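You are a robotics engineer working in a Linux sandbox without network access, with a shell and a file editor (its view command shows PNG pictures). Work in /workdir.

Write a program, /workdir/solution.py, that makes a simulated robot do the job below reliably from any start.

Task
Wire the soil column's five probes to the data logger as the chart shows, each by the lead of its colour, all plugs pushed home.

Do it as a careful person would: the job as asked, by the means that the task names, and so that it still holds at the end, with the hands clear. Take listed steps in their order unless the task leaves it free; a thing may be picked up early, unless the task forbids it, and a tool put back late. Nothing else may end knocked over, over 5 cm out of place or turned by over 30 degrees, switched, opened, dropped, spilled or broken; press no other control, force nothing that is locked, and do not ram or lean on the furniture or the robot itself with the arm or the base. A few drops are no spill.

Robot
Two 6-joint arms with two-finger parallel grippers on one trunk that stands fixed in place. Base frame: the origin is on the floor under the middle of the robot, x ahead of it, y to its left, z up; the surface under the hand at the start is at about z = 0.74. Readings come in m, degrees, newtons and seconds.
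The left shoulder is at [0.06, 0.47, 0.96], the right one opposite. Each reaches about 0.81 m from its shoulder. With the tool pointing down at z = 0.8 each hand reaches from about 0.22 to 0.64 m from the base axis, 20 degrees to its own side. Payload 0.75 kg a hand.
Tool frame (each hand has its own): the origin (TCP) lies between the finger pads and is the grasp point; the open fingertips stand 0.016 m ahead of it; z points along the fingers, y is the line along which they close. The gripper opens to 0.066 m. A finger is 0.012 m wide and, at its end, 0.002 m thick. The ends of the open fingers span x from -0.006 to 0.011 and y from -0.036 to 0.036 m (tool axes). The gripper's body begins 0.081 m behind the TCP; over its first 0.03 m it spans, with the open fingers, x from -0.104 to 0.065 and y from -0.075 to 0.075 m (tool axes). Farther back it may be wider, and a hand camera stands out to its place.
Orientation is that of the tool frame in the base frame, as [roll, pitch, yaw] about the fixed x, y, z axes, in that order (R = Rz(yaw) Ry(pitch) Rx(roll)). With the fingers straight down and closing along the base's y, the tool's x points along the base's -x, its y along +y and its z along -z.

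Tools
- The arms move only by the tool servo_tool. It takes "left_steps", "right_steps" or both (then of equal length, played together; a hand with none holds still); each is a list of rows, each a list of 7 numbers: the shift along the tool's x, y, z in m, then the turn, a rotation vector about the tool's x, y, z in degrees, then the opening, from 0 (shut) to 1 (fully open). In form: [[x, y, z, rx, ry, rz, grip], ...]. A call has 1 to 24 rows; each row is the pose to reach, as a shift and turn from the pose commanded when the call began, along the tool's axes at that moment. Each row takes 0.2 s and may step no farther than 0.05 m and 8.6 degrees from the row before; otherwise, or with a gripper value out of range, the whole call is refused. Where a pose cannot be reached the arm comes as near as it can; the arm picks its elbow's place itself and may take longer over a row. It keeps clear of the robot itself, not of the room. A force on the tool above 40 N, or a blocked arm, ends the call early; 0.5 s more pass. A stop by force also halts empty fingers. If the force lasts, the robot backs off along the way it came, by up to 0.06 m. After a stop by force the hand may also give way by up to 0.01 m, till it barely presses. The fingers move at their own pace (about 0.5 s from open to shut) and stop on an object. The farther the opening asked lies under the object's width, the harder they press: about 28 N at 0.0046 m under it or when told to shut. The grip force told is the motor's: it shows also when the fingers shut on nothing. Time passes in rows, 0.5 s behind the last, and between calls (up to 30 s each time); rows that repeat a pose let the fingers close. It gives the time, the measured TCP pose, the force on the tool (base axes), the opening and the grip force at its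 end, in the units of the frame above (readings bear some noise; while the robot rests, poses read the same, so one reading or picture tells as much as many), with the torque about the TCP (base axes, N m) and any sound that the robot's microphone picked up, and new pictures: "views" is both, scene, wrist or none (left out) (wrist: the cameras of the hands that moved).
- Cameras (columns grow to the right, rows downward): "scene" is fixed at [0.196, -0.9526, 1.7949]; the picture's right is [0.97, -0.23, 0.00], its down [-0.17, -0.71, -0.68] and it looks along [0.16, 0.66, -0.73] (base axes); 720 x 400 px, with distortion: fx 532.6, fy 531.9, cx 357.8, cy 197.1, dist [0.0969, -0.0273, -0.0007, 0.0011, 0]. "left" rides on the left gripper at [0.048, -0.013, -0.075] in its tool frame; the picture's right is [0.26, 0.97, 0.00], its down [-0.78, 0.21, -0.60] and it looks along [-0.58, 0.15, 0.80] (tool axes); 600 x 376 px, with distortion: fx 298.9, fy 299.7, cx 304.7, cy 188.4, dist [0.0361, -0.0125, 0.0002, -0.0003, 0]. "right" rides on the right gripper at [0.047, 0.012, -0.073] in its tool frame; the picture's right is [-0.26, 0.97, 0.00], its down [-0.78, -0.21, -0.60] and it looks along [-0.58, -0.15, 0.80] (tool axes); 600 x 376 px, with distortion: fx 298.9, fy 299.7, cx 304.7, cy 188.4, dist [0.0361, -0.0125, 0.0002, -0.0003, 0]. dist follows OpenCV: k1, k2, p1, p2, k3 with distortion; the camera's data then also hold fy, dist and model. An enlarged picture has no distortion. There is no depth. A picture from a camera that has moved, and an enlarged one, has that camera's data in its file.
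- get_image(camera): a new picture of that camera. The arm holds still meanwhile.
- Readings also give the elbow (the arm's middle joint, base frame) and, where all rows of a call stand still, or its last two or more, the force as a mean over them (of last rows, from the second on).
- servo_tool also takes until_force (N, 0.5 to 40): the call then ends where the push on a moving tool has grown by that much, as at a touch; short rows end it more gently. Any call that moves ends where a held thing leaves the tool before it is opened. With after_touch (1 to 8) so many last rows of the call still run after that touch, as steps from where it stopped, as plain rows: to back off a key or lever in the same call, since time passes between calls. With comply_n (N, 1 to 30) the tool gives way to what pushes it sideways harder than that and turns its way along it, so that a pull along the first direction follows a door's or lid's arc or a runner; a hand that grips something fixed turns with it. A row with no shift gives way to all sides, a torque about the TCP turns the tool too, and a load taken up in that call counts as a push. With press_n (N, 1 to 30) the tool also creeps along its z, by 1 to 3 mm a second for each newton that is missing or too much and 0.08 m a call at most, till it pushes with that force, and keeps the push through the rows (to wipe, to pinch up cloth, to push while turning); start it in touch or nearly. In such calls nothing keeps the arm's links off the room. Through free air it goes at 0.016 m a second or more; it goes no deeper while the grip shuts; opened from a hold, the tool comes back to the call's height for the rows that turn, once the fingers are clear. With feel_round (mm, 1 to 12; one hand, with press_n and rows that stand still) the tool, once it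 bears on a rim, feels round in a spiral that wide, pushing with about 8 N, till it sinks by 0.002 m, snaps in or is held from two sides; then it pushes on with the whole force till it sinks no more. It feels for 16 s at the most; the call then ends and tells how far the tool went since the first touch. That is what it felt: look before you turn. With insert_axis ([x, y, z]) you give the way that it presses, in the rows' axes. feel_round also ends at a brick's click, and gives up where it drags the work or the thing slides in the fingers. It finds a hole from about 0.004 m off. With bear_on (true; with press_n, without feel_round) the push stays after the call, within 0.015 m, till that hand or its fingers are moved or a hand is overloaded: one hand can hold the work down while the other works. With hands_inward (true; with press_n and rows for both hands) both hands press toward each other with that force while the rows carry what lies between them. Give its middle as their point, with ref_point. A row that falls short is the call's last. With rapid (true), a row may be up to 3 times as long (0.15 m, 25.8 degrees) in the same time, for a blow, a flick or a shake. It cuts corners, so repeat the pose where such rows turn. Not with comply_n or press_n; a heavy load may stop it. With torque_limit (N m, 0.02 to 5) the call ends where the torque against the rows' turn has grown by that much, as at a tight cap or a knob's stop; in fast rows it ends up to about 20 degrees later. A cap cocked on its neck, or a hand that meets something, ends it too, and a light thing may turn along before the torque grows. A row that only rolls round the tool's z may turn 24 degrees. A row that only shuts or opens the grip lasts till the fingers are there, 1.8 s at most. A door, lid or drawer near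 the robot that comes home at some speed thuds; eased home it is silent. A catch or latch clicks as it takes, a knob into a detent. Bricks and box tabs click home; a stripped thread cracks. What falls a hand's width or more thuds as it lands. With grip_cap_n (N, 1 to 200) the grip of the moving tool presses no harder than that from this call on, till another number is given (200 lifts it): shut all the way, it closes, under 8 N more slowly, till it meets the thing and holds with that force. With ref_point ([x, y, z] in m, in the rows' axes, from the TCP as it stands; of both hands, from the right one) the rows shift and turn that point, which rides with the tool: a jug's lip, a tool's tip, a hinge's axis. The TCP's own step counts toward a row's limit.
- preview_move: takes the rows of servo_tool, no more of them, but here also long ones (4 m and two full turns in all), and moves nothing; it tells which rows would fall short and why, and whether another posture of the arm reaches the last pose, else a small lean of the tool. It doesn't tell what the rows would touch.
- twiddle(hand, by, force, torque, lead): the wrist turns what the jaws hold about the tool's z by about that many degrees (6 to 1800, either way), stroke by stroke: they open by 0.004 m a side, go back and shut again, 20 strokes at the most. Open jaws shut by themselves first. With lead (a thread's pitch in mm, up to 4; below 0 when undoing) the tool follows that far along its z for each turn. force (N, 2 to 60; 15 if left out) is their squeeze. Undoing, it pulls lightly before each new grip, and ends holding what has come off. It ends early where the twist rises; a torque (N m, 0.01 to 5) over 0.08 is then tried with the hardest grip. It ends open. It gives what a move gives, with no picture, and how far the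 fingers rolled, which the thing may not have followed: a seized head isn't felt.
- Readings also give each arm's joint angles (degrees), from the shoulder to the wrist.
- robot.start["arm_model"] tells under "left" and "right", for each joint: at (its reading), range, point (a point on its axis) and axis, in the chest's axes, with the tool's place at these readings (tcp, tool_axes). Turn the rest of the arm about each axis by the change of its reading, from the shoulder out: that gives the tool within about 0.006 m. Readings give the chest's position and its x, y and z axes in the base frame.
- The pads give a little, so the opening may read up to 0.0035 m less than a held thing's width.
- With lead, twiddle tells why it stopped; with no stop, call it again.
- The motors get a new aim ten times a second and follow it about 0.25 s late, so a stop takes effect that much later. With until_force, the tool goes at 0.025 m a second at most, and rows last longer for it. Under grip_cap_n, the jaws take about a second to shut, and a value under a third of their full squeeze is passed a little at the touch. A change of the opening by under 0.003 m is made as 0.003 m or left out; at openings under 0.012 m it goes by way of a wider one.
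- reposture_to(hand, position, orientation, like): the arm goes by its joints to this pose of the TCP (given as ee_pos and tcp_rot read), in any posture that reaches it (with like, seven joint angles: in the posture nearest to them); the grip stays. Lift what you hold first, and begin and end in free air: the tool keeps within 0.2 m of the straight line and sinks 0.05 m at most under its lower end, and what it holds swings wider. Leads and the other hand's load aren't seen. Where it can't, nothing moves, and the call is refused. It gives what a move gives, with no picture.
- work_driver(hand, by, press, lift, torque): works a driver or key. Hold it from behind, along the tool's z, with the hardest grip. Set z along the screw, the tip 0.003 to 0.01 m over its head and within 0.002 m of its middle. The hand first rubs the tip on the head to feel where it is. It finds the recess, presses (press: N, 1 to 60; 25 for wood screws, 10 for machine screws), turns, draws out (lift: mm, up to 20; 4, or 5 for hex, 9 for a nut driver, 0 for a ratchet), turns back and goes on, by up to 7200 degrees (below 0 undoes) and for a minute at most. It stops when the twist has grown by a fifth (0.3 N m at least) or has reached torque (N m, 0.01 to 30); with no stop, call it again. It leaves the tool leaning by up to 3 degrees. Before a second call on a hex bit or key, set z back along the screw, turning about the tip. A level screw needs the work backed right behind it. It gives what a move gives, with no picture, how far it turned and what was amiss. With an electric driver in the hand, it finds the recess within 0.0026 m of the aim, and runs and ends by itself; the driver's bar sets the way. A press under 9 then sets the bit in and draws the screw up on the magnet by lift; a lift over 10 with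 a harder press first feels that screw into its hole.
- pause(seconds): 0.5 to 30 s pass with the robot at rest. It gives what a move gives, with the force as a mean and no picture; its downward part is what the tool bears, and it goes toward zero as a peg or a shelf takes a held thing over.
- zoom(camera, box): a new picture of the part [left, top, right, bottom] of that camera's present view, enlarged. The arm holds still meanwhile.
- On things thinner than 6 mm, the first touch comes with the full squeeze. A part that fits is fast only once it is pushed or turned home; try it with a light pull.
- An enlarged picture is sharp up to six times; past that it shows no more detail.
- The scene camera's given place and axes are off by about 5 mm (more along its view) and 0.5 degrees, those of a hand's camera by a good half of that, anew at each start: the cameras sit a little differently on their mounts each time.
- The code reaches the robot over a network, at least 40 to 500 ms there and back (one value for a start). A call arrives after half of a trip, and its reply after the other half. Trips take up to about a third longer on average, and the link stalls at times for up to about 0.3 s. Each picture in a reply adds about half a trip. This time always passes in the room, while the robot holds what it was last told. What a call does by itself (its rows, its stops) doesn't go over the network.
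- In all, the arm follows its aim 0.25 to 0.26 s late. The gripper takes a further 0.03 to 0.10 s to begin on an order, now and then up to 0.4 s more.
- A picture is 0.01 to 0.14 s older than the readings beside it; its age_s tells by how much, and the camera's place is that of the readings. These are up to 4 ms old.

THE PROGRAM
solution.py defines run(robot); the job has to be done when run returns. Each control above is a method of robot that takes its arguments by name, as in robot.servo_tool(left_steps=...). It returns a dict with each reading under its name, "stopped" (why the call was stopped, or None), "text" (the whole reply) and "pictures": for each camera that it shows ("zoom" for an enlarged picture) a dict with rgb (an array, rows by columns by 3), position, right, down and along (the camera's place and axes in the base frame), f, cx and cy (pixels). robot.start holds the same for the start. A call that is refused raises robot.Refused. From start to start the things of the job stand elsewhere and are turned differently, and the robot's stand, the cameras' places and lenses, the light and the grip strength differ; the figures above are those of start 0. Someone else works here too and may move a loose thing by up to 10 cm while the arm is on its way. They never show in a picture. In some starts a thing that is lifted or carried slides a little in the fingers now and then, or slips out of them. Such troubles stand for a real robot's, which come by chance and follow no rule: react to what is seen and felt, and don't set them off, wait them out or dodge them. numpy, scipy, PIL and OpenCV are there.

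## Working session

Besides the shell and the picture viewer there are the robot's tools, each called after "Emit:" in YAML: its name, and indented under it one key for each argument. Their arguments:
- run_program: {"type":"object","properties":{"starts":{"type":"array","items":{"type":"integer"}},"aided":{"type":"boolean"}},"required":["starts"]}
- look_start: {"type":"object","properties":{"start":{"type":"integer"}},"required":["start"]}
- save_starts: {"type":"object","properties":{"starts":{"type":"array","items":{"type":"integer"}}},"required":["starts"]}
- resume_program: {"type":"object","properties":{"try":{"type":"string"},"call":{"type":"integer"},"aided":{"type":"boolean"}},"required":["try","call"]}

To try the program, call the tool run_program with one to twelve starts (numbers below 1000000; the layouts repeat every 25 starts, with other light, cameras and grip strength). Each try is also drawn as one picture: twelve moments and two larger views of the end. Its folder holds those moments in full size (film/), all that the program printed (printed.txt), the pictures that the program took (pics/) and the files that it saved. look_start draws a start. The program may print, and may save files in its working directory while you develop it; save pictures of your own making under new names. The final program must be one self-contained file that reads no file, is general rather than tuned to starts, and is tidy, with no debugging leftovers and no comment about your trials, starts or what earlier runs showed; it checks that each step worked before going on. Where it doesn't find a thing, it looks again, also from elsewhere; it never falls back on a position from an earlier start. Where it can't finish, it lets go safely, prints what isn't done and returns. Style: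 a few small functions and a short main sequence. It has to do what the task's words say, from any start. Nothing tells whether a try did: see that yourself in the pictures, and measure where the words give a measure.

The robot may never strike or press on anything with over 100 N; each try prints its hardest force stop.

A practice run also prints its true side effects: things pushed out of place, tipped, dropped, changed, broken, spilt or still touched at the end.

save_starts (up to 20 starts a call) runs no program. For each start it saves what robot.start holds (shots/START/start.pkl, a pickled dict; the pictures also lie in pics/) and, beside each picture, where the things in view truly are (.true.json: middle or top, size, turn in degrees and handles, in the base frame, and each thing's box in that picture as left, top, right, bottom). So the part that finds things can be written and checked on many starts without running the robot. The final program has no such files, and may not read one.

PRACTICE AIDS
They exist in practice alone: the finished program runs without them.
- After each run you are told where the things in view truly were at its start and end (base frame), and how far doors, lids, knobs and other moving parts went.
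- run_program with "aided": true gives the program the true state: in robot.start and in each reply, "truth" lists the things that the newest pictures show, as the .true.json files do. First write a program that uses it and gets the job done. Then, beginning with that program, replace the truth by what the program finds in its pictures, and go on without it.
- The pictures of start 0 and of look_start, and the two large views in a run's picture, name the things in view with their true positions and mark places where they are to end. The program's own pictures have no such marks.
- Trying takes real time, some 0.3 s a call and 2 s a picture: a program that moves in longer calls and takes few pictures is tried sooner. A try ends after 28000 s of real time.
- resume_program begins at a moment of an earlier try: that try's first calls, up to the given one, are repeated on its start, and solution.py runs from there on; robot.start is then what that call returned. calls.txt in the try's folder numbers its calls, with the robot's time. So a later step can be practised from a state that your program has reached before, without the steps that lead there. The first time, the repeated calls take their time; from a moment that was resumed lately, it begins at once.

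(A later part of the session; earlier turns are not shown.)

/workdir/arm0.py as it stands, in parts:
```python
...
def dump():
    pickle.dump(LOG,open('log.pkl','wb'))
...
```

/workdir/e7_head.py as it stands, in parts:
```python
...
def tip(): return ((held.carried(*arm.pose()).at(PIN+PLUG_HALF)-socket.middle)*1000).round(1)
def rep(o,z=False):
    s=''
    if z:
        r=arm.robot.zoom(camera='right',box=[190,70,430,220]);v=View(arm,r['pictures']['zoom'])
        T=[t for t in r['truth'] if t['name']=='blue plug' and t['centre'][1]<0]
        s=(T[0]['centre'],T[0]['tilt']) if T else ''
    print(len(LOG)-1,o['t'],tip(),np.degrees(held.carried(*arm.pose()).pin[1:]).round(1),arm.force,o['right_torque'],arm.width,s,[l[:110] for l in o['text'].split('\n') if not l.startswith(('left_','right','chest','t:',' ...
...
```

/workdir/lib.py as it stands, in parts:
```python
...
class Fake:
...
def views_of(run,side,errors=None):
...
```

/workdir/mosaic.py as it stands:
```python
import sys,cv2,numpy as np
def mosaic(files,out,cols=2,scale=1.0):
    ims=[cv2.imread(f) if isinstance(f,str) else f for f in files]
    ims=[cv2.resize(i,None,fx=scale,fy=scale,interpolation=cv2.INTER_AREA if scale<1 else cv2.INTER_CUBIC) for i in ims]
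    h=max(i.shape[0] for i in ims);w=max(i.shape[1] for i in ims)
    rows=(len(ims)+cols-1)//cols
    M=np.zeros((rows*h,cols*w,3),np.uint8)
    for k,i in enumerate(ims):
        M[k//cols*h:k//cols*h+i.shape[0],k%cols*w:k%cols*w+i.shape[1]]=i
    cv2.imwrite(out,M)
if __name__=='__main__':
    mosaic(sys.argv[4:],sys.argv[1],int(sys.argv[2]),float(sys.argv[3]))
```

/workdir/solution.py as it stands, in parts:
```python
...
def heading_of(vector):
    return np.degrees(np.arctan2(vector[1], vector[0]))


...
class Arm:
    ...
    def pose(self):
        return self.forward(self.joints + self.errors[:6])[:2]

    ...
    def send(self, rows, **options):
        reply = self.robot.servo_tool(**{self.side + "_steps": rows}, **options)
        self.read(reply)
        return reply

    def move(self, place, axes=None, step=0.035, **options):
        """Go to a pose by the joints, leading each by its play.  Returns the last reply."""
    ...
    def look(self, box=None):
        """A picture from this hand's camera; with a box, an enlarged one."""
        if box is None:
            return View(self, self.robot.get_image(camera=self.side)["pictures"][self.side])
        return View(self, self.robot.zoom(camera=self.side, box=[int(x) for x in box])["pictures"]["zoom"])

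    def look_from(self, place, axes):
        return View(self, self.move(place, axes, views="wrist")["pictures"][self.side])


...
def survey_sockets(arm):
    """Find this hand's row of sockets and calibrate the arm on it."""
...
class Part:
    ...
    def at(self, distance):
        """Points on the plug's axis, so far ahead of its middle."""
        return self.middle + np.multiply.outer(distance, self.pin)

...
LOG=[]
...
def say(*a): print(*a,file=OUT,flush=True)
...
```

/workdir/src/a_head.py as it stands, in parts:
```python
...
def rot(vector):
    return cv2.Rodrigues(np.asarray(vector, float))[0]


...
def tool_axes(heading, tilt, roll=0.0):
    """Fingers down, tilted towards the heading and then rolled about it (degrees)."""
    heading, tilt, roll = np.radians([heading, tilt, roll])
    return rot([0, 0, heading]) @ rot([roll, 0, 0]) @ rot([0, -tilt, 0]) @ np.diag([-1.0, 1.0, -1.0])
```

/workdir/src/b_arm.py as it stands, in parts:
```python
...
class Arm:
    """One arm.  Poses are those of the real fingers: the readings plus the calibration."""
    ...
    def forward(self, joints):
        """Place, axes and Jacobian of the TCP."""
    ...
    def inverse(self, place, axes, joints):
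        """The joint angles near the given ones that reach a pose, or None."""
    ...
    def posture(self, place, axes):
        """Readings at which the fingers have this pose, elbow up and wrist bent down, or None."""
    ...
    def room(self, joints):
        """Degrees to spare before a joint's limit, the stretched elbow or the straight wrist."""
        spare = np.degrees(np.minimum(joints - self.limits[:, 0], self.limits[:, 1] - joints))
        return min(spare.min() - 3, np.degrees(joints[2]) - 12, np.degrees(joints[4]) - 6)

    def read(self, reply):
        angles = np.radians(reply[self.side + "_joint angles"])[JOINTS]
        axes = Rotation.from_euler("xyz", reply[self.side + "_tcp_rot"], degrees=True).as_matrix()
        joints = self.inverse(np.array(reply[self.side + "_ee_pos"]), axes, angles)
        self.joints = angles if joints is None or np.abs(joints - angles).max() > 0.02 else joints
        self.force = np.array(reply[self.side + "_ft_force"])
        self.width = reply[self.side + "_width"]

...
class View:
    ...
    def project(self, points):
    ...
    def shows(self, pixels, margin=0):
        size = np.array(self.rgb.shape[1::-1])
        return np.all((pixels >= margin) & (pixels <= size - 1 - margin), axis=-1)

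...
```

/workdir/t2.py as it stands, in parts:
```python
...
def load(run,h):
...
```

View /workdir/v/a.png

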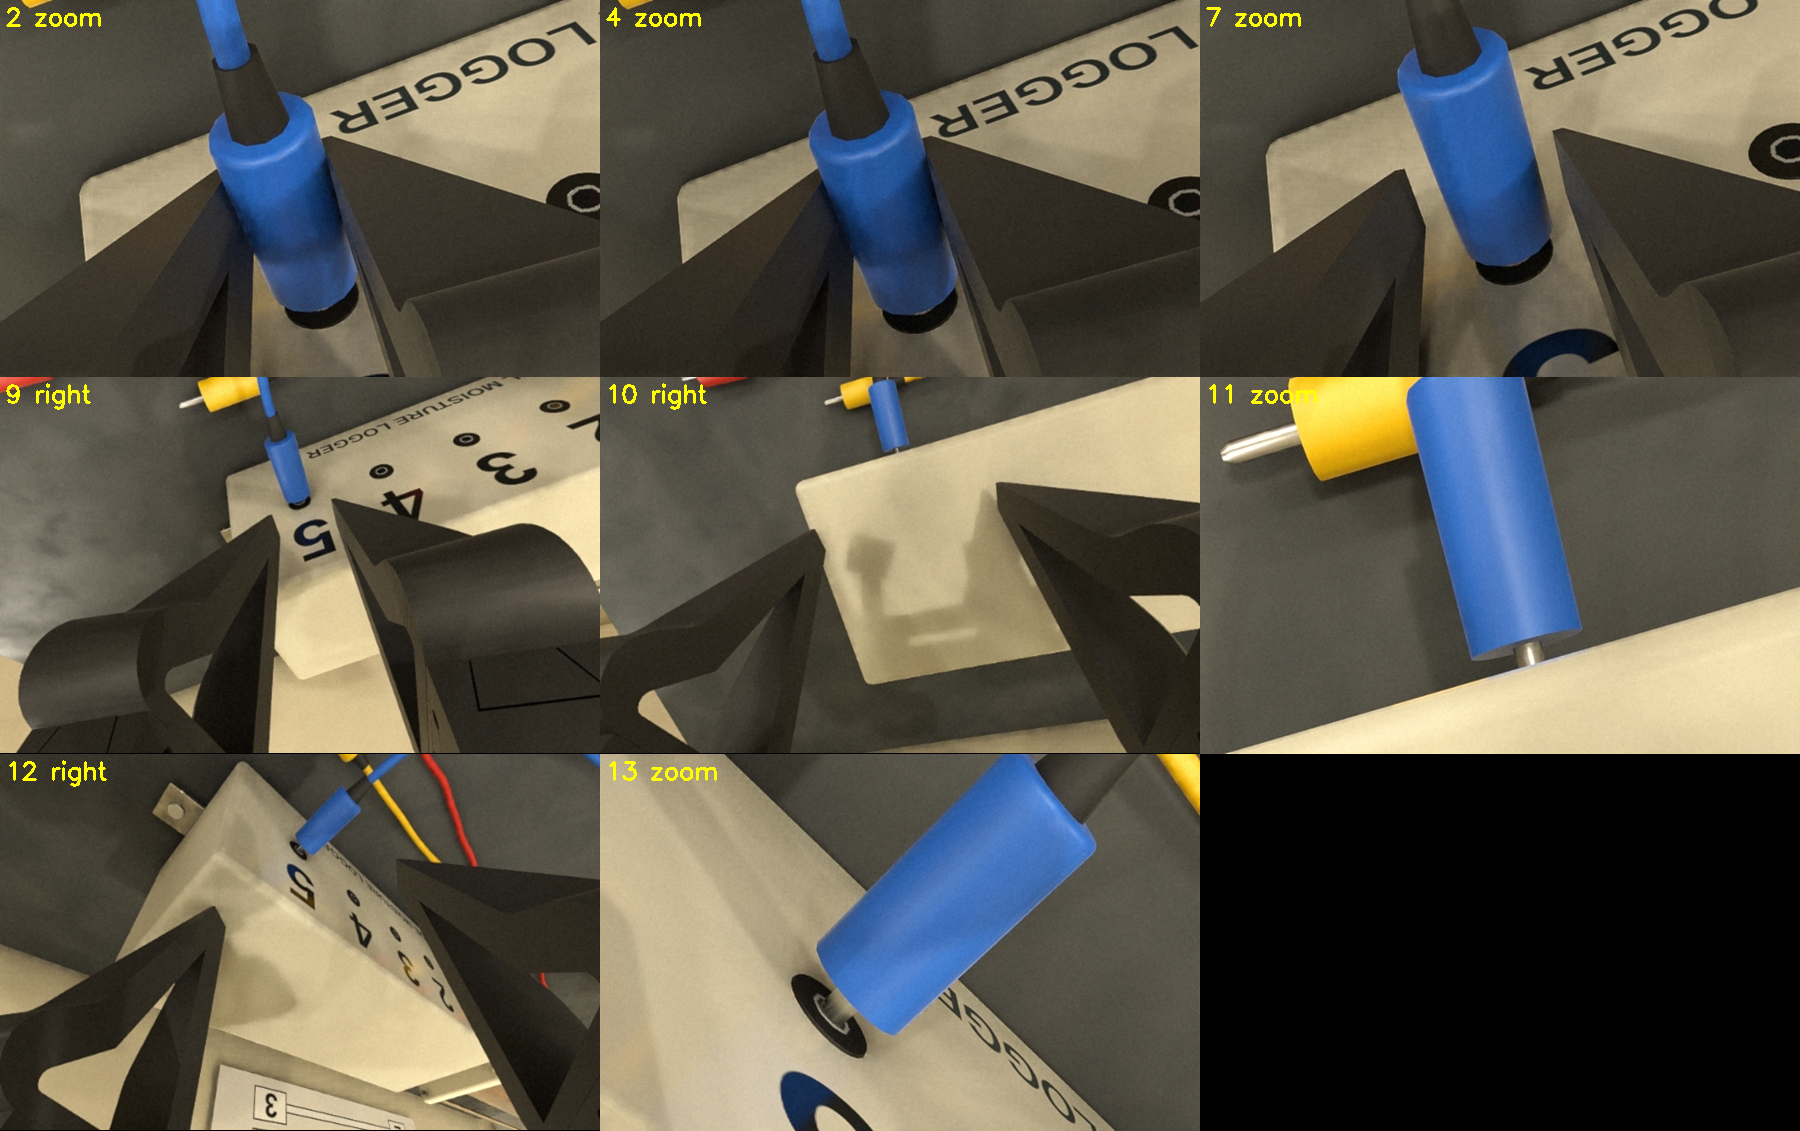

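```bash
cd /workdir; cat > e7.py <<'EOF'
def variant(robot):
    def row(d=(0,0,0),t=(0,0,0)):
        R=arm.pose()[1];return [*(np.array(d)/1000@R),*(np.array(t,float)@R),0]
    for k in range(10):
        rep(arm.send([row((1.5,0,0.25 if k<6 else 0.6))]))
    rep(arm.send([row((4,0,2))]),True)
    ref=(held.at(0.022)).tolist()
    for d,t in (((0,0,4),(0,0,0)),((0,0,4),(0,0,0)),((0,3,-4),(0,0,0)),((0,-6,0),(0,0,0)),((0,3,0),(0,4,0)),((0,0,0),(0,-8,0)),((0,0,0),(0,4,4)),((0,0,0),(0,0,-8)),((0,0,0),(0,0,4)),((0,0,0),(8,0,0)),((0,0,0),(-8,0,0))):
        rep(arm.send([row(d,t)],ref_point=ref),True)
    for k in range(14):
        rep(arm.send([row((-2,0,-0.3))]))
EOF
cat src/*.py e7_head.py e7.py > solution.py
```

```text
(no output)
```

Emit:
resume_program:
  try: "runs/009_start0"
  call: 25
  aided: true

```text
start 0: the program ran to its end; ended at 87 s after 48 calls; force stops 0; side effects: sc blue lead b is still touched; picture: runs/012_start0/film.png
truly, at the start (base frame, m): red lead middle [0.492, -0.068, 0.743]; red plug middle [0.525, 0.294, 0.747], turned 180.0 degrees; red plug middle [0.458, -0.431, 0.747], turned -4.0 degrees; yellow lead middle [0.505, 0.019, 0.744]; yellow plug middle [0.519, 0.382, 0.747], turned -4.0 degrees; yellow plug middle [0.494, -0.345, 0.747], turned 178.0 degrees; green lead middle [0.262, -0.02, 0.743]; green plug middle [0.272, 0.345, 0.747], turned 178.0 degrees; green plug middle [0.253, -0.385, 0.747], turned 173.0 degrees; blue lead middle [0.374, 0.036, 0.743]; blue plug middle [0.368, 0.401, 0.747], turned 164.0 degrees; blue plug middle [0.38, -0.329, 0.747], turned -180.0 degrees; white lead middle [0.304, 0.015, 0.743]; white plug middle [0.312, 0.38, 0.747], turned 4.0 degrees; white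 plug middle [0.295, -0.35, 0.747], turned 178.0 degrees
truly, at the end (base frame, m): red lead middle [0.492, -0.068, 0.743]; red plug middle [0.525, 0.294, 0.747], turned 180.0 degrees; red plug middle [0.458, -0.431, 0.747], turned -4.0 degrees; yellow lead middle [0.505, 0.019, 0.744]; yellow plug middle [0.519, 0.382, 0.747], turned -4.0 degrees; yellow plug middle [0.494, -0.345, 0.747], turned 178.0 degrees; green lead middle [0.262, -0.02, 0.743]; green plug middle [0.272, 0.345, 0.747], turned 178.0 degrees; green plug middle [0.253, -0.385, 0.747], turned 173.0 degrees; blue lead middle [0.379, -0.043, 0.75]; blue plug middle [0.367, 0.319, 0.747], turned -2.0 degrees; blue plug middle [0.5, -0.331, 0.788], turned -88.0 degrees; white lead middle [0.304, 0.015, 0.743]; white plug middle [0.312, 0.38, 0.747], turned 4.0 degrees; white plug middle [0.295, -0.35, 0.747], turned 178.0 degrees
-0.07, -0.06] 0.0126 ([0.521, -0.33, 0.796], 89) []
14 58.2 [10.7  0.2 -1.4] [ 1. -2.] [-16.2  -2.9  -4.7] [0.03, -0.02, -0.05] 0.0126 ([0.521, -0.33, 0.796], 88) []
16 59.6 [10.7  0.2 -1.4] [ 1.  -2.1] [-10.1  -1.3  -5.6] [0.05, -0.07, -0.03] 0.0126 ([0.521, -0.33, 0.796], 88) []
18 61.0 [10.8  0.2 -1.3] [ 0.9 -2.1] [-10.9  -3.3  -2.6] [-0.04, 0.35, 0.02] 0.0126 ([0.521, -0.33, 0.796], 88) []
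20 62.4 [10.9  0.2 -1.4] [ 1.1 -2.1] [-11.8  -0.8  -2.3] [-0.04, -0.03, -0.04] 0.0126 ([0.522, -0.33, 0.796], 88) []
22 63.8 [10.8  0.1 -2.1] [ 1.1 -5.8] [-14.4  -2.6  -7.1] [0.08, -0.24, -0.02] 0.0126 ([0.522, -0.33, 0.797], 85) []
24 65.2 [13.1  0.7 -3.5] [0.3 1. ] [-5.9 -0.4  5.7] [-0.07, 0.38, -0.03] 0.0129 ([0.522, -0.329, 0.793], 94) []
26 66.6 [12.3  1.  -1. ] [ 4.4 -1.5] [-10.5  -0.8  -7.8] [-0.03, -0.21, -0.11] 0.0126 ([0.522, -0.331, 0.796], 86) []
28 68.2 [13.  -0.4 -1.8] [-2.4 -2.2] [-4.9 -2.2  3.2] [-0.03, 0.21, 0.09] 0.0126 ([0.522, -0.329, 0.796], 87) []
30 69.6 [12.5 -0.  -1.6] [ 0.3 -2.1] [-11.2  -2.1  -6.1] [-0.04, -0.11, -0.09] 0.0126 ([0.522, -0.33, 0.796], 87) []
32 71.0 [12.8  0.7 -1.3] [ 1.8 -2.4] [-11.1  -3.2  -3.3] [-0.16, -0.03, -0.11] 0.0126 ([0.522, -0.33, 0.797], 86) []
34 72.4 [12.8  0.  -2.6] [ 0.1 -2.4] [-9.4 -1.8 -0.7] [0.09, -0.18, -0.04] 0.0126 ([0.522, -0.33, 0.795], 89) []
35 73.8 [12.8  0.2 -2.5] [ 0.5 -2.3] [-4.   0.1 -1.6] [0.03, 0.05, -0.02] 0.0126  []
36 74.9 [12.9  0.1 -2.5] [ 0.4 -2.2] [ 3.6  2.  -0.8] [-0.05, 0.22, 0.03] 0.0126  []
37 75.9 [12.9  0.1 -2.6] [ 0.4 -1.9] [5.2 1.2 0.5] [-0.04, 0.12, 0.05] 0.0126  []
38 76.9 [12.8  0.1 -2.5] [ 0.4 -1.6] [9.4 2.8 0. ] [-0.02, 0.14, 0.04] 0.0126  []
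39 77.8 [11.6 -0.  -2.5] [ 0.4 -1.4] [10.9  3.2 -2.8] [-0.06, 0.12, 0.08] 0.0126  []
40 78.8 [ 9.3  0.1 -2.5] [ 0.4 -1.3] [11.   3.3 -1.1] [-0.05, 0.09, 0.08] 0.0126  []
41 79.9 [ 6.2 -0.1 -2.7] [ 0.5 -1.5] [8.4 2.9 0.3] [-0.07, 0.05, 0.07] 0.0126  []
42 80.8 [ 3.9 -0.6 -4.8] [ 0.4 -1.7] [ 7.   1.9 -2.1] [-0.09, 0.17, 0.06] 0.0126  []
43 81.9 [ 1.4 -1.4 -6.9] [ 0.4 -1.9] [ 8.7  2.4 -3.6] [-0.08, 0.15, 0.06] 0.0126  []
44 82.9 [-1.  -1.6 -8.6] [ 0.4 -2.1] [ 8.7  2.9 -3.3] [-0.02, 0.18, 0.08] 0.0126  []
45 83.9 [-2.8 -1.6 -8.7] [ 0.4 -2.1] [ 9.   1.5 -3.4] [-0.1, 0.15, 0.02] 0.0126  []
46 84.9 [-4.5 -1.2 -8.4] [ 0.4 -2. ] [ 9.1  1.3 -3. ] [-0.05, 0.17, 0.05] 0.0126  []
47 85.9 [-6.5 -1.6 -9.4] [ 0.3 -2. ] [ 8.7  1.4 -3.7] [-0.03, 0.18, 0.05] 0.0126  []
48 86.9 [-8.9 -0.9 -9.9] [ 0.4 -2. ] [ 8.7  1.7 -3.4] [-0.06, 0.17, 0.08] 0.0126  []
```

```bash
cd /workdir; head -12 runs/012_start0/printed.txt; cat > e7.py <<'EOF'
def variant(robot):
    def row(d=(0,0,0),t=(0,0,0)):
        R=arm.pose()[1];return [*(np.array(d)/1000@R),*(np.array(t,float)@R),0]
    for k in range(5):
        rep(arm.send([row((2.5,0,0.4 if k<3 else 0.8))]))
    for k in range(8):
        rep(arm.send([row((1.8,0,0.75))]),k%2==1)
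    for k in range(18):
        rep(arm.send([row((-2.2,0,-0.7 if k<8 else 0))]))
        if tip()[0]<4:break
EOF
cat src/*.py e7_head.py e7.py > solution.py
```

```text
1 46.8 [ 0.8 -0.5 -0.1] [ 0.6 -0.2] [-7.7 -1.7  2.3] [0.02, -0.19, -0.03] 0.0126  []
2 47.8 [2.5 0.2 0.6] [ 0.7 -0.3] [-9.5 -2.4  1.4] [0.02, -0.18, -0.07] 0.0126  []
3 48.8 [ 3.   0.4 -0. ] [ 0.7 -0.5] [-9.7 -2.7  0.6] [0.0, -0.14, -0.07] 0.0126  []
4 49.8 [ 4.   0.3 -0.7] [ 0.7 -0.7] [-10.3  -1.9   0.8] [0.05, -0.13, -0.05] 0.0126  []
5 50.8 [ 5.1 -0.1 -1.3] [ 0.7 -0.7] [-9.3 -0.3 -0.3] [-0.01, 0.08, 0.02] 0.0126  []
6 51.8 [ 5.6 -0.  -1.3] [ 0.8 -0.7] [-11.6  -1.7   1.1] [0.05, -0.09, -0.04] 0.0126  []
7 52.8 [ 6.6 -0.1 -1.6] [ 0.8 -0.8] [-13.8  -3.6   2. ] [0.04, -0.14, -0.06] 0.0126  []
8 53.7 [ 7.8 -0.  -1.5] [ 0.8 -1. ] [-12.8  -3.3   0. ] [0.03, -0.07, -0.11] 0.0126  []
9 54.7 [ 9.6  0.3 -1.5] [ 0.8 -0.9] [-11.7  -3.5  -0.5] [0.01, -0.07, -0.08] 0.0126  []
10 55.7 [10.   0.1 -1.7] [ 0.8 -1.1] [-14.   -4.2  -0.4] [0.0, -0.09, -0.07] 0.0126  []
12 56.7 [10.7  0.2 -1.4] [ 1.  -1.7] [-16.7  -3.6  -0.4] [0.06, -0.07, -0.06] 0.0126 ([0.521, -0.33, 0.796], 89) []
14 58.2 [10.7  0.2 -1.4] [ 1. -2.] [-16.2  -2.9  -4.7] [0.03, -0.02, -0.05] 0.0126 ([0.521, -0.33, 0.796], 88) []
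```

Emit:
resume_program:
  try: "runs/009_start0"
  call: 25
  aided: true

```text
start 0: the program ran to its end; ended at 72 s after 29 calls; force stops 0; side effects: sc blue lead b is still touched; picture: runs/013_start0/film.png
truly, at the start (base frame, m): red lead middle [0.492, -0.068, 0.743]; red plug middle [0.525, 0.294, 0.747], turned 180.0 degrees; red plug middle [0.458, -0.431, 0.747], turned -4.0 degrees; yellow lead middle [0.505, 0.019, 0.744]; yellow plug middle [0.519, 0.382, 0.747], turned -4.0 degrees; yellow plug middle [0.494, -0.345, 0.747], turned 178.0 degrees; green lead middle [0.262, -0.02, 0.743]; green plug middle [0.272, 0.345, 0.747], turned 178.0 degrees; green plug middle [0.253, -0.385, 0.747], turned 173.0 degrees; blue lead middle [0.374, 0.036, 0.743]; blue plug middle [0.368, 0.401, 0.747], turned 164.0 degrees; blue plug middle [0.38, -0.329, 0.747], turned -180.0 degrees; white lead middle [0.304, 0.015, 0.743]; white plug middle [0.312, 0.38, 0.747], turned 4.0 degrees; white plug middle [0.295, -0.35, 0.747], turned 178.0 degrees
truly, at the end (base frame, m): red lead middle [0.492, -0.068, 0.743]; red plug middle [0.525, 0.294, 0.747], turned 180.0 degrees; red plug middle [0.458, -0.431, 0.747], turned -4.0 degrees; yellow lead middle [0.505, 0.019, 0.744]; yellow plug middle [0.519, 0.382, 0.747], turned -4.0 degrees; yellow plug middle [0.494, -0.345, 0.747], turned 178.0 degrees; green lead middle [0.262, -0.02, 0.743]; green plug middle [0.272, 0.345, 0.747], turned 178.0 degrees; green plug middle [0.253, -0.385, 0.747], turned 173.0 degrees; blue lead middle [0.382, -0.041, 0.75]; blue plug middle [0.367, 0.32, 0.747], turned -2.0 degrees; blue plug middle [0.513, -0.33, 0.792], turned -97.0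 degrees; white lead middle [0.304, 0.015, 0.743]; white plug middle [0.312, 0.38, 0.747], turned 4.0 degrees; white plug middle [0.295, -0.35, 0.747], turned 178.0 degrees
1 46.8 [1.9 0.6 0.9] [ 0.7 -0.2] [-7.8 -1.8  2.2] [0.05, -0.18, -0.05] 0.0126  []
2 47.8 [3.  0.4 0.1] [ 0.7 -0.6] [-10.3  -2.5   0.1] [0.0, -0.16, -0.1] 0.0126  []
3 48.8 [ 5.1 -0.1 -1.5] [ 0.7 -0.8] [-11.   -1.4  -0.4] [0.04, -0.09, -0.03] 0.0126  []
4 49.8 [ 6.3  0.  -1.5] [ 0.9 -0.9] [-12.8  -2.7  -0.4] [0.03, -0.14, -0.02] 0.0126  []
5 50.8 [ 8.1  0.  -1.6] [ 0.8 -1.1] [-12.2  -2.2  -0.2] [0.02, -0.01, -0.09] 0.0126  []
6 51.8 [ 9.9  0.1 -1.8] [ 0.9 -1.2] [-13.2  -3.7  -1.5] [0.02, -0.1, -0.08] 0.0126  []
8 52.8 [10.4  0.  -1.7] [ 1.  -1.4] [-14.9  -3.2  -0.4] [0.01, -0.06, -0.11] 0.0126 ([0.521, -0.33, 0.795], 89) []
9 54.1 [11.3  0.  -1.7] [ 1.  -1.6] [-18.1  -3.4   0.4] [0.02, -0.1, -0.07] 0.0126  []
11 55.1 [11.7 -0.1 -1.9] [ 1.  -1.9] [-20.8  -4.9   0.4] [0.03, -0.09, -0.09] 0.0126 ([0.522, -0.33, 0.796], 89) []
12 56.5 [12.1  0.  -1.8] [ 1.1 -2.1] [-21.5  -4.1   2. ] [-0.01, -0.08, -0.1] 0.0126  []
14 57.5 [12.1 -0.1 -1.9] [ 1.1 -2.3] [-22.9  -4.9   0.5] [0.03, -0.12, -0.1] 0.0126 ([0.522, -0.33, 0.796], 88) []
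15 58.9 [13.   0.6 -2.1] [ 1.2 -2.6] [-26.5  -5.3   3.4] [0.02, -0.13, -0.12] 0.0126  []
17 59.9 [16.1  0.4 -1.9] [ 1.1 -2.4] [-18.7  -4.4  -0.8] [0.02, 0.1, -0.04] 0.0126 ([0.527, -0.33, 0.796], 88) ['heard: snap']
18 61.3 [16.6  0.3 -2. ] [ 1.1 -2.3] [-10.3  -2.2   0.9] [-0.1, 0.31, 0.0] 0.0126  []
19 62.3 [16.8  0.4 -2.2] [ 1.1 -2.2] [-7.9 -1.3  2.9] [-0.09, 0.28, 0.03] 0.0126  []
20 63.3 [17.2  0.3 -2.7] [ 1.  -1.9] [-3.7 -0.1  5.9] [-0.06, 0.25, 0.05] 0.0126  []
21 64.3 [17.1  0.3 -2.8] [ 0.8 -1.5] [1.1 1.  5.2] [-0.05, 0.18, 0.05] 0.0126  []
22 65.2 [17.   0.3 -2.6] [ 0.8 -1.1] [5.8 1.4 2.3] [-0.03, 0.15, 0.04] 0.0126  []
23 66.2 [16.6  0.3 -2.4] [ 0.7 -0.7] [9.2 1.8 1.2] [-0.01, 0.13, 0.06] 0.0126  []
24 67.2 [16.4  0.2 -2.3] [ 0.6 -0.3] [12.7  4.2 -0.4] [-0.07, 0.12, 0.09] 0.0126  []
25 68.3 [16.3  0.2 -2.2] [ 0.6 -0.1] [15.7  1.8 -1.3] [-0.05, 0.14, 0.1] 0.0126  []
26 69.3 [14.7  0.1 -2.3] [0.5 0.1] [20.5  5.2 -4.2] [0.01, 0.16, 0.1] 0.0126  []
27 70.3 [12.8  0.1 -2.3] [0.5 0.2] [19.4  4.9 -4.4] [-0.05, 0.16, 0.1] 0.0126  []
28 71.2 [ 8.4  0.1 -2.8] [ 0.7 -0.2] [11.   2.7 -1.7] [0.03, -0.25, 0.01] 0.0126  []
29 72.2 [ 2.5 -0.5 -5.2] [ 0.8 -0.8] [ 5.6  0.9 -2.4] [0.0, -0.02, -0.01] 0.0126  ['heard: pop']
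```

```bash
cd /workdir; head -12 runs/013_start0/printed.txt
```

```text
1 46.8 [1.9 0.6 0.9] [ 0.7 -0.2] [-7.8 -1.8  2.2] [0.05, -0.18, -0.05] 0.0126  []
2 47.8 [3.  0.4 0.1] [ 0.7 -0.6] [-10.3  -2.5   0.1] [0.0, -0.16, -0.1] 0.0126  []
3 48.8 [ 5.1 -0.1 -1.5] [ 0.7 -0.8] [-11.   -1.4  -0.4] [0.04, -0.09, -0.03] 0.0126  []
4 49.8 [ 6.3  0.  -1.5] [ 0.9 -0.9] [-12.8  -2.7  -0.4] [0.03, -0.14, -0.02] 0.0126  []
5 50.8 [ 8.1  0.  -1.6] [ 0.8 -1.1] [-12.2  -2.2  -0.2] [0.02, -0.01, -0.09] 0.0126  []
6 51.8 [ 9.9  0.1 -1.8] [ 0.9 -1.2] [-13.2  -3.7  -1.5] [0.02, -0.1, -0.08] 0.0126  []
8 52.8 [10.4  0.  -1.7] [ 1.  -1.4] [-14.9  -3.2  -0.4] [0.01, -0.06, -0.11] 0.0126 ([0.521, -0.33, 0.795], 89) []
9 54.1 [11.3  0.  -1.7] [ 1.  -1.6] [-18.1  -3.4   0.4] [0.02, -0.1, -0.07] 0.0126  []
11 55.1 [11.7 -0.1 -1.9] [ 1.  -1.9] [-20.8  -4.9   0.4] [0.03, -0.09, -0.09] 0.0126 ([0.522, -0.33, 0.796], 89) []
12 56.5 [12.1  0.  -1.8] [ 1.1 -2.1] [-21.5  -4.1   2. ] [-0.01, -0.08, -0.1] 0.0126  []
14 57.5 [12.1 -0.1 -1.9] [ 1.1 -2.3] [-22.9  -4.9   0.5] [0.03, -0.12, -0.1] 0.0126 ([0.522, -0.33, 0.796], 88) []
15 58.9 [13.   0.6 -2.1] [ 1.2 -2.6] [-26.5  -5.3   3.4] [0.02, -0.13, -0.12] 0.0126  []
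```

```bash
cd /workdir; cat > t13.py <<'EOF'
from lib import *
def seq(run,lo,hi):
    L=pickle.load(open(run+'/log.pkl','rb'));a=Arm(Fake(L[0][2]),'right');cp=None;out=[]
    for i,(n,k,o) in enumerate(L):
        if n!='servo_tool' or not lo<=i<=hi:continue
        a.read(o)
        if cp is None: cp,cR,_=a.forward(a.joints);F0=a.force
        else:
            r=np.array(k['right_steps'][-1]);cp=cp+cR@r[:3];cR=cR@rot(np.radians(r[3:6]))
        qc=a.inverse(cp,cR,a.joints);J=a.forward(a.joints)[2]
        W=np.r_[a.force,o['right_torque']]
        if not out: W0=W
        tau=-J.T@(W-W0)
        out.append((np.degrees(qc-a.joints),tau));print(i,out[-1][0].round(2),tau.round(2),a.force,np.degrees(a.joints).round(1))
    D=np.array([o[0] for o in out]);T=np.array([o[1] for o in out])
    print('deg per Nm',[round(np.polyfit(T[:,j],D[:,j],1)[0],3) for j in range(6)])
seq('runs/013_start0',1,15)
seq('runs/009_start0',27,37)
seq('runs/009_start12',27,37)
seq('runs/009_start0',84,91)
EOF
python3 t13.py
```

```text
1 [0. 0. 0. 0. 0. 0.] [0. 0. 0. 0. 0. 0.] [-7.8 -1.8  2.2] [ 14.8  27.5 104.3  10.9  32.7   5.3]
2 [ 0.04 -0.06 -0.05 -0.11 -0.28  0.07] [ 0.02 -1.42 -1.63  0.07 -0.62 -0.04] [-10.3  -2.5   0.1] [ 14.6  27.9 103.7  10.9  33.3   5.2]
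3 [ 0.06 -0.32  0.01  0.1  -0.32 -0.  ] [-0.64 -1.78 -1.98 -0.05 -0.83  0.01] [-11.   -1.4  -0.4] [ 14.5  28.4 103.   10.6  33.7   5.3]
4 [-0.04 -0.28 -0.19  0.35 -0.3  -0.12] [-0.31 -2.06 -2.74  0.09 -1.15  0.03] [-12.8  -2.7  -0.4] [ 14.6  28.6 102.6  10.3  34.1   5.5]
5 [-0.04 -0.36 -0.2   0.34 -0.39 -0.22] [-0.39 -1.99 -2.53 -0.02 -1.14 -0.06] [-12.2  -2.2  -0.2] [ 14.5  28.9 101.9  10.2  34.6   5.6]
6 [-0.06 -0.51 -0.11  0.44 -0.46 -0.23] [ 0.15 -2.73 -3.33  0.17 -1.34 -0.04] [-13.2  -3.7  -1.5] [ 14.5  29.3 101.3  10.1  35.    5.6]
7 [-0.04 -0.48 -0.26  0.33 -0.55 -0.05] [-0.28 -2.49 -3.64  0.06 -1.64 -0.07] [-14.9  -3.2  -0.4] [ 14.4  29.4 101.   10.1  35.5   5.5]
9 [-0.04 -0.51 -0.33  0.27 -0.64 -0.02] [-0.67 -2.55 -4.59  0.04 -2.19 -0.03] [-18.1  -3.4   0.4] [ 14.3  29.6 100.6  10.1  35.9   5.5]
10 [-0.08 -0.54 -0.41  0.37 -0.84 -0.18] [-0.34 -3.02 -5.74  0.15 -2.75 -0.05] [-20.8  -4.9   0.4] [ 14.3  29.8 100.2   9.9  36.4   5.7]
12 [-0.09 -0.49 -0.6   0.27 -0.91 -0.02] [-0.79 -2.34 -5.49  0.05 -2.81 -0.05] [-21.5  -4.1   2. ] [14.3 29.9 99.9 10.  36.8  5.6]
13 [-0.14 -0.42 -0.87  0.38 -0.91 -0.17] [-0.61 -3.25 -6.45  0.11 -3.12 -0.05] [-22.9  -4.9   0.5] [14.3 30.  99.7  9.8 37.1  5.7]
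15 [-0.2  -0.54 -0.78  0.3  -1.17 -0.1 ] [-0.92 -2.41 -7.    0.05 -3.69 -0.07] [-26.5  -5.3   3.4] [14.3 30.2 99.1  9.8 37.8  5.7]
deg per Nm [np.float64(0.105), np.float64(0.186), np.float64(0.128), np.float64(1.287), np.float64(0.296), np.float64(0.81)]
27 [0. 0. 0. 0. 0. 0.] [0. 0. 0. 0. 0. 0.] [-8.6 -2.1  0.7] [ 14.7  27.5 104.5  10.9  32.6   5.1]
28 [-0.05 -0.    0.05  0.   -0.23 -0.09] [ 0.01 -0.11 -0.26 -0.06 -0.14 -0.06] [-9.2 -2.2  0.7] [ 14.7  27.8 103.9  10.9  33.    5.2]
29 [ 0.01 -0.27  0.2   0.15 -0.22 -0.26] [ 0.39 -0.27 -0.77  0.07 -0.39 -0.05] [-10.3  -3.4   0.9] [ 14.6  28.4 103.3  10.7  33.3   5.4]
30 [ 0.   -0.15  0.02  0.06 -0.37 -0.12] [-0.62  0.19 -0.61 -0.17 -0.53 -0.03] [-11.1  -1.5   2.1] [ 14.5  28.5 102.9  10.8  33.6   5.3]
31 [-0.04  0.02 -0.31  0.19 -0.13 -0.13] [-0.28 -0.18 -1.92 -0.03 -1.13 -0.05] [-14.5  -3.2   2.4] [ 14.5  28.6 102.7  10.6  33.7   5.3]
32 [-0.07 -0.   -0.34  0.27  0.13 -0.29] [ 0.44  0.33 -0.92  0.13 -0.57 -0.03] [-12.   -4.    2.6] [ 14.5  28.9 102.2  10.5  33.6   5.4]
33 [-0.1   0.06 -0.39  0.38 -0.09 -0.35] [ 0.03  0.13 -1.83  0.05 -1.07 -0.05] [-14.8  -3.9   3. ] [ 14.5  29.1 101.8  10.3  34.1   5.5]
34 [-0.13  0.   -0.45  0.31 -0.27 -0.35] [-0.48  0.08 -2.95  0.02 -1.75 -0.02] [-18.6  -4.    4.1] [ 14.4  29.5 101.3  10.3  34.5   5.5]
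35 [-0.16  0.06 -0.61  0.24 -0.47 -0.37] [-0.43  0.7  -3.24  0.03 -2.11 -0.04] [-20.6  -4.7   6.2] [ 14.4  29.7 100.9  10.4  35.    5.5]
36 [-0.22  0.23 -0.9   0.34 -0.55 -0.43] [-0.23  0.11 -4.46  0.08 -2.67 -0.07] [-23.4  -5.9   5.9] [ 14.4  29.8 100.7  10.2  35.3   5.6]
37 [-0.28  0.2  -0.94  0.4  -0.89 -0.5 ] [-0.79  1.16 -4.88 -0.03 -3.29 -0.06] [-26.9  -5.8   9.4] [ 14.4  30.1 100.2  10.1  35.9   5.7]
deg per Nm [np.float64(0.125), np.float64(0.187), np.float64(0.213), np.float64(0.864), np.float64(0.214), np.float64(4.091)]
27 [0. 0. 0. 0. 0. 0.] [0. 0. 0. 0. 0. 0.] [-9.  -2.   0.7] [13.3 33.3 93.3  9.5 35.4  8.6]
28 [-0.01  0.01  0.01 -0.07 -0.13  0.12] [-0.52  0.46 -0.01  0.02 -0.13  0.15] [-10.2  -1.6   1.8] [13.3 33.5 92.8  9.5 35.8  8.4]
29 [-0.06 -0.01  0.06 -0.11 -0.26  0.18] [-0.16  0.49 -0.3   0.03 -0.26  0.07] [-11.2  -2.4   2.1] [13.3 33.9 92.2  9.5 36.2  8.4]
30 [-0.1   0.1  -0.18 -0.14 -0.23  0.17] [-1.12  1.1  -0.2  -0.22 -0.38  0.03] [-12.6  -0.8   3.5] [13.3 34.  91.8  9.5 36.5  8.4]
31 [-0.08  0.21 -0.28 -0.2  -0.43  0.19] [-0.73  0.85 -1.07 -0.12 -0.85  0.02] [-14.9  -2.2   3.8] [13.2 34.2 91.4  9.5 37.   8.3]
32 [-0.09  0.17 -0.25 -0.12 -0.31  0.04] [-0.76  1.06 -0.54 -0.19 -0.59 -0.02] [-13.5  -1.7   3.8] [13.1 34.6 90.8  9.4 37.1  8.5]
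33 [-0.16  0.12 -0.24 -0.03 -0.48 -0.03] [-0.19  1.22 -1.47 -0.01 -1.21  0.01] [-16.8  -3.8   5.2] [13.1 34.9 90.2  9.3 37.6  8.6]
34 [-0.17  0.23 -0.58 -0.16 -0.46  0.14] [-0.89  1.45 -2.45 -0.04 -1.96  0.06] [-20.9  -3.6   6.9] [13.1 35.1 89.9  9.4 37.9  8.4]
35 [-0.2   0.37 -0.93 -0.24 -0.45  0.15] [-0.98  1.71 -2.92 -0.07 -2.36  0.04] [-23.1  -4.    8.1] [13.1 35.2 89.7  9.4 38.1  8.4]
36 [-0.25  0.35 -0.9  -0.22 -0.96  0.1 ] [-0.76  1.35 -4.25  0.01 -3.16  0.03] [-26.9  -5.5   8.7] [13.1 35.6 89.1  9.4 38.9  8.4]
37 [-0.31  0.38 -1.04 -0.12 -1.16 -0.08] [-1.42  1.53 -5.22 -0.11 -3.93  0.03] [-30.9  -5.3  10.3] [13.1 35.8 88.6  9.3 39.4  8.6]
deg per Nm [np.float64(0.15), np.float64(0.243), np.float64(0.212), np.float64(0.251), np.float64(0.244), np.float64(0.801)]
84 [0. 0. 0. 0. 0. 0.] [0. 0. 0. 0. 0. 0.] [-9.4 -2.3  0.9] [13.5 34.6 90.5 11.2 53.7  4.8]
86 [-0.03  0.    0.02  0.   -0.02 -0.03] [ 0.32 -0.18  0.05  0.11  0.14 -0.01] [-8.8 -2.8  0.3] [13.4 34.9 89.9 11.2 54.   4.8]
87 [-0.06  0.09 -0.1  -0.01 -0.08 -0.06] [ 0.04 -0.53 -0.49  0.06 -0.14  0.  ] [-10.1  -2.6   0. ] [13.4 35.1 89.4 11.2 54.3  4.9]
88 [-0.08  0.19 -0.28 -0.06 -0.32 -0.5 ] [-0.47  0.53 -1.16 -0.14 -0.81 -0.18] [-15.   -2.5   3.3] [13.4 35.3 89.  11.2 54.8  5.3]
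89 [-0.11  0.25 -0.38 -0.12 -0.69 -1.06] [-0.8   1.01 -2.77 -0.18 -1.89 -0.35] [-22.1  -3.5   6. ] [13.4 35.6 88.5 11.2 55.5  5.9]
90 [-0.17  0.37 -0.59 -0.07 -0.92 -1.69] [-0.53  1.42 -3.96 -0.12 -2.62 -0.54] [-27.4  -5.2   8. ] [13.4 35.8 88.1 11.1 56.   6.5]
91 [-0.17  0.44 -0.72 -0.15 -1.28 -2.12] [-0.44  1.47 -5.26 -0.   -3.38 -0.71] [-32.4  -6.5   9.3] [13.4 36.  87.7 11.2 56.6  7. ]
deg per Nm [np.float64(0.12), np.float64(0.198), np.float64(0.136), np.float64(0.328), np.float64(0.358), np.float64(3.012)]
```

```bash
cd /workdir; cat > t15.py <<'EOF'
from lib import *
import itertools
a,V=views_of('runs/005_start8','left');V=[v for v in V if not v.zoom]
br=np.max([v.rgb.max(2) for v in V],0);free=cv2.erode(cv2.morphologyEx((br>110).astype(np.uint8),cv2.MORPH_OPEN,np.ones((5,5))),np.ones((15,15)))
n,lab,st,_=cv2.connectedComponentsWithStats(free);free=(lab==1+st[1:,4].argmax())
v=V[0];xs=np.arange(0.21,0.605,0.015);ys=np.arange(0.08,0.67,0.015)
G=np.stack(np.broadcast_arrays(xs[:,None],ys[None],0.747),-1).reshape(-1,3)
def cover(place,axes):
    v.place=place+axes@v.mount[0];v.axes=axes@v.mount[1];ok=np.ones(len(G),bool)
    for d in (-0.03,0.03):
        px=v.project(G+[0,d,0]);sh=v.shows(px,6);px=px.astype(int)
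        ok&=sh;ok[sh]&=free[px[sh,1],px[sh,0]]
    r=v.place-G;dist=np.linalg.norm(r,axis=1)
    return ok&(dist<0.40)&(r[:,2]/dist>0.68)
C=[]
for x,y,z,h,t in itertools.product(np.arange(0.25,0.55,0.05),np.arange(0.1,0.6,0.05),(0.94,0.98),(0,30,60,90),(-25,-10,5)):
    p=np.array([x,y,z]);R=tool_axes(h,t);j=a.posture(p,R)
    if j is not None and a.room(j)>15:C.append(((round(x,2),round(y,2),z,h,t),cover(p,R)))
print(len(C));M=np.array([c for _,c in C])
for k in (3,4,5):
  best=None
  for trial in range(12):
    S=list(np.random.randint(len(C),size=k))
    for it in range(4):
        for i in range(k):
            rest=np.any(M[[s for j,s in enumerate(S) if j!=i]],0);S[i]=int((M[:,~rest]).sum(1).argmax())
    sc=np.any(M[S],0).mean()
    if best is None or sc>best[0]:best=(sc,S)
  print(k,round(best[0],3),[tuple(float(x) for x in C[s][0]) for s in best[1]])
for name,S in (('A',[(0.35,0.2,0.98,0,-25),(0.35,0.33,0.98,0,-25),(0.35,0.46,0.98,0,-25),(0.35,0.59,0.98,0,-25)]),('B',[(0.4,y,0.98,60,-10) for y in (0.15,0.25,0.35,0.45,0.55)])):
    print(name,np.any([cover(np.array(s[:3]),tool_axes(*s[3:])) for s in S],0).mean())
cv2.imwrite('v/a.png',free.astype(np.uint8)*255)
EOF
python3 t15.py
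```

```text
1540
3 0.799 [(0.3, 0.15, 0.94, 0.0, -25.0), (0.4, 0.5, 0.98, 0.0, -25.0), (0.35, 0.35, 0.94, 0.0, -25.0)]
4 0.914 [(0.35, 0.4, 0.94, 0.0, -25.0), (0.3, 0.1, 0.94, 0.0, -25.0), (0.4, 0.55, 0.98, 0.0, -25.0), (0.35, 0.25, 0.94, 0.0, -25.0)]
5 0.959 [(0.4, 0.3, 0.98, 0.0, -25.0), (0.35, 0.15, 0.94, 0.0, -25.0), (0.55, 0.45, 0.98, 90.0, -25.0), (0.3, 0.1, 0.98, 90.0, -25.0), (0.35, 0.5, 0.98, 90.0, -25.0)]
A 0.7824074074074074
B 0.725925925925926
```

```bash
cd /workdir; python3 - <<'EOF'
s=open('t15.py').read()
s=s[:s.index("C=[]")].replace("dist<0.40","dist<0.43").replace(">0.68",">0.62")+'''
for z,t,X in ((0.98,-25,(0.33,0.46)),(1.0,-25,(0.33,0.46)),(1.0,-20,(0.3,0.43)),(1.0,-30,(0.36,0.48)),(1.02,-25,(0.33,0.45))):
    for Y in ((0.42,0.27,0.57,0.12),(0.44,0.3,0.58,0.16)):
        S=[(x,y+dy,z,0,t) for x,dy in zip(X,(0,-0.07)) for y in Y]
        rooms=[a.posture(np.array(s[:3]),tool_axes(*s[3:])) for s in S]
        cov=[cover(np.array(s[:3]),tool_axes(*s[3:])) for s in S]
        print(z,t,X,Y,np.any(cov[:4],0).mean().round(2),np.any(cov,0).mean().round(3),[None if j is None else round(a.room(j)) for j in rooms])
for y in (0.1,0.0,-0.1):
  for x,z,t in ((0.38,1.0,50),(0.42,1.0,45),(0.42,0.96,55)):
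    j=a.posture(np.array([x,y,z]),tool_axes(0,t));print(x,y,z,t,None if j is None else (np.degrees(j).round(),round(a.room(j))))
j=a.posture(np.array([0.3,0.47,1.02]),tool_axes(0,0));print(np.degrees(j).round(),a.room(j))
'''
open('t15.py','w').write(s)
EOF
python3 t15.py
```

```text
0.98 -25 (0.33, 0.46) (0.42, 0.27, 0.57, 0.12) 0.95 0.971 [27, 27, 27, 21, 14, 5, 16, None]
0.98 -25 (0.33, 0.46) (0.44, 0.3, 0.58, 0.16) 0.93 0.959 [27, 27, 27, 24, 15, 8, 16, None]
1.0 -25 (0.33, 0.46) (0.42, 0.27, 0.57, 0.12) 0.89 0.97 [23, 23, 23, 18, 11, None, 12, None]
1.0 -25 (0.33, 0.46) (0.44, 0.3, 0.58, 0.16) 0.88 0.962 [23, 23, 23, 20, 11, 4, 12, None]
1.0 -20 (0.3, 0.43) (0.42, 0.27, 0.57, 0.12) 0.8 0.969 [28, 29, 29, 25, 20, 14, 21, None]
1.0 -20 (0.3, 0.43) (0.44, 0.3, 0.58, 0.16) 0.79 0.963 [28, 29, 29, 27, 21, 16, 21, None]
1.0 -30 (0.36, 0.48) (0.42, 0.27, 0.57, 0.12) 0.95 0.951 [17, 16, 17, 9, 1, None, 3, None]
1.0 -30 (0.36, 0.48) (0.44, 0.3, 0.58, 0.16) 0.94 0.949 [17, 17, 17, 12, 2, None, 3, None]
1.02 -25 (0.33, 0.45) (0.42, 0.27, 0.57, 0.12) 0.81 0.954 [19, 20, 20, 14, 9, None, 10, None]
1.02 -25 (0.33, 0.45) (0.44, 0.3, 0.58, 0.16) 0.8 0.953 [19, 20, 20, 17, 9, 2, 10, None]
0.38 0.1 1.0 50 (array([ 66.,  13.,  98., -55.,  58.,  92.]), 52)
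0.42 0.1 1.0 45 (array([ 59.,  17.,  91., -47.,  56.,  81.]), 50)
0.42 0.1 0.96 55 (array([ 62.,  20., 100., -67.,  52., 102.]), 46)
0.38 0.0 1.0 50 (array([ 70.,  31.,  71., -51.,  68.,  86.]), 36)
0.42 0.0 1.0 45 (array([ 65.,  35.,  61., -44.,  68.,  76.]), 32)
0.42 0.0 0.96 55 (array([ 67.,  36.,  72., -59.,  61.,  93.]), 31)
0.38 -0.1 1.0 50 None
0.42 -0.1 1.0 45 None
0.42 -0.1 0.96 55 None
[ -0. -22. 120.  -0.  82.  -0.] 40.786436147460414
```

```bash
cd /workdir; cat > e8.py <<'EOF'

def park(arm):
    arm.move([0.27, 0.47*arm.sign, 1.03], tool_axes(0,0))
def main(robot):
    left,right=Arm(robot,'left'),Arm(robot,'right')
    park(right)
    for arm in (left,right):
        sockets,views=survey_sockets(arm)
        if arm is left:
            c=sockets[2].middle
            point=np.array([c[0]+0.2,c[1]-0.25,0.98])
            place=np.array([0.38,max(point[1]+0.05,0.04),0.98])
            v=arm.look_from(place,tool_axes(heading_of(point-place),50))
            px=v.project(point);arm.look(np.r_[px-[120,75],px+[120,75]])
        say('scan',len(LOG))
        for y in ((0.12,0.27,0.42,0.57) if arm is left else (-0.12,-0.27,-0.42,-0.57)):
            arm.look_from([0.33,y,0.98],tool_axes(0,-25))
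        pickle.dump((arm.errors,[s.middle for s in sockets]),open(arm.side+'.pkl','wb'))
        park(arm)
EOF
cat src/*.py e8.py > solution.py
```

```text
(no output)
```

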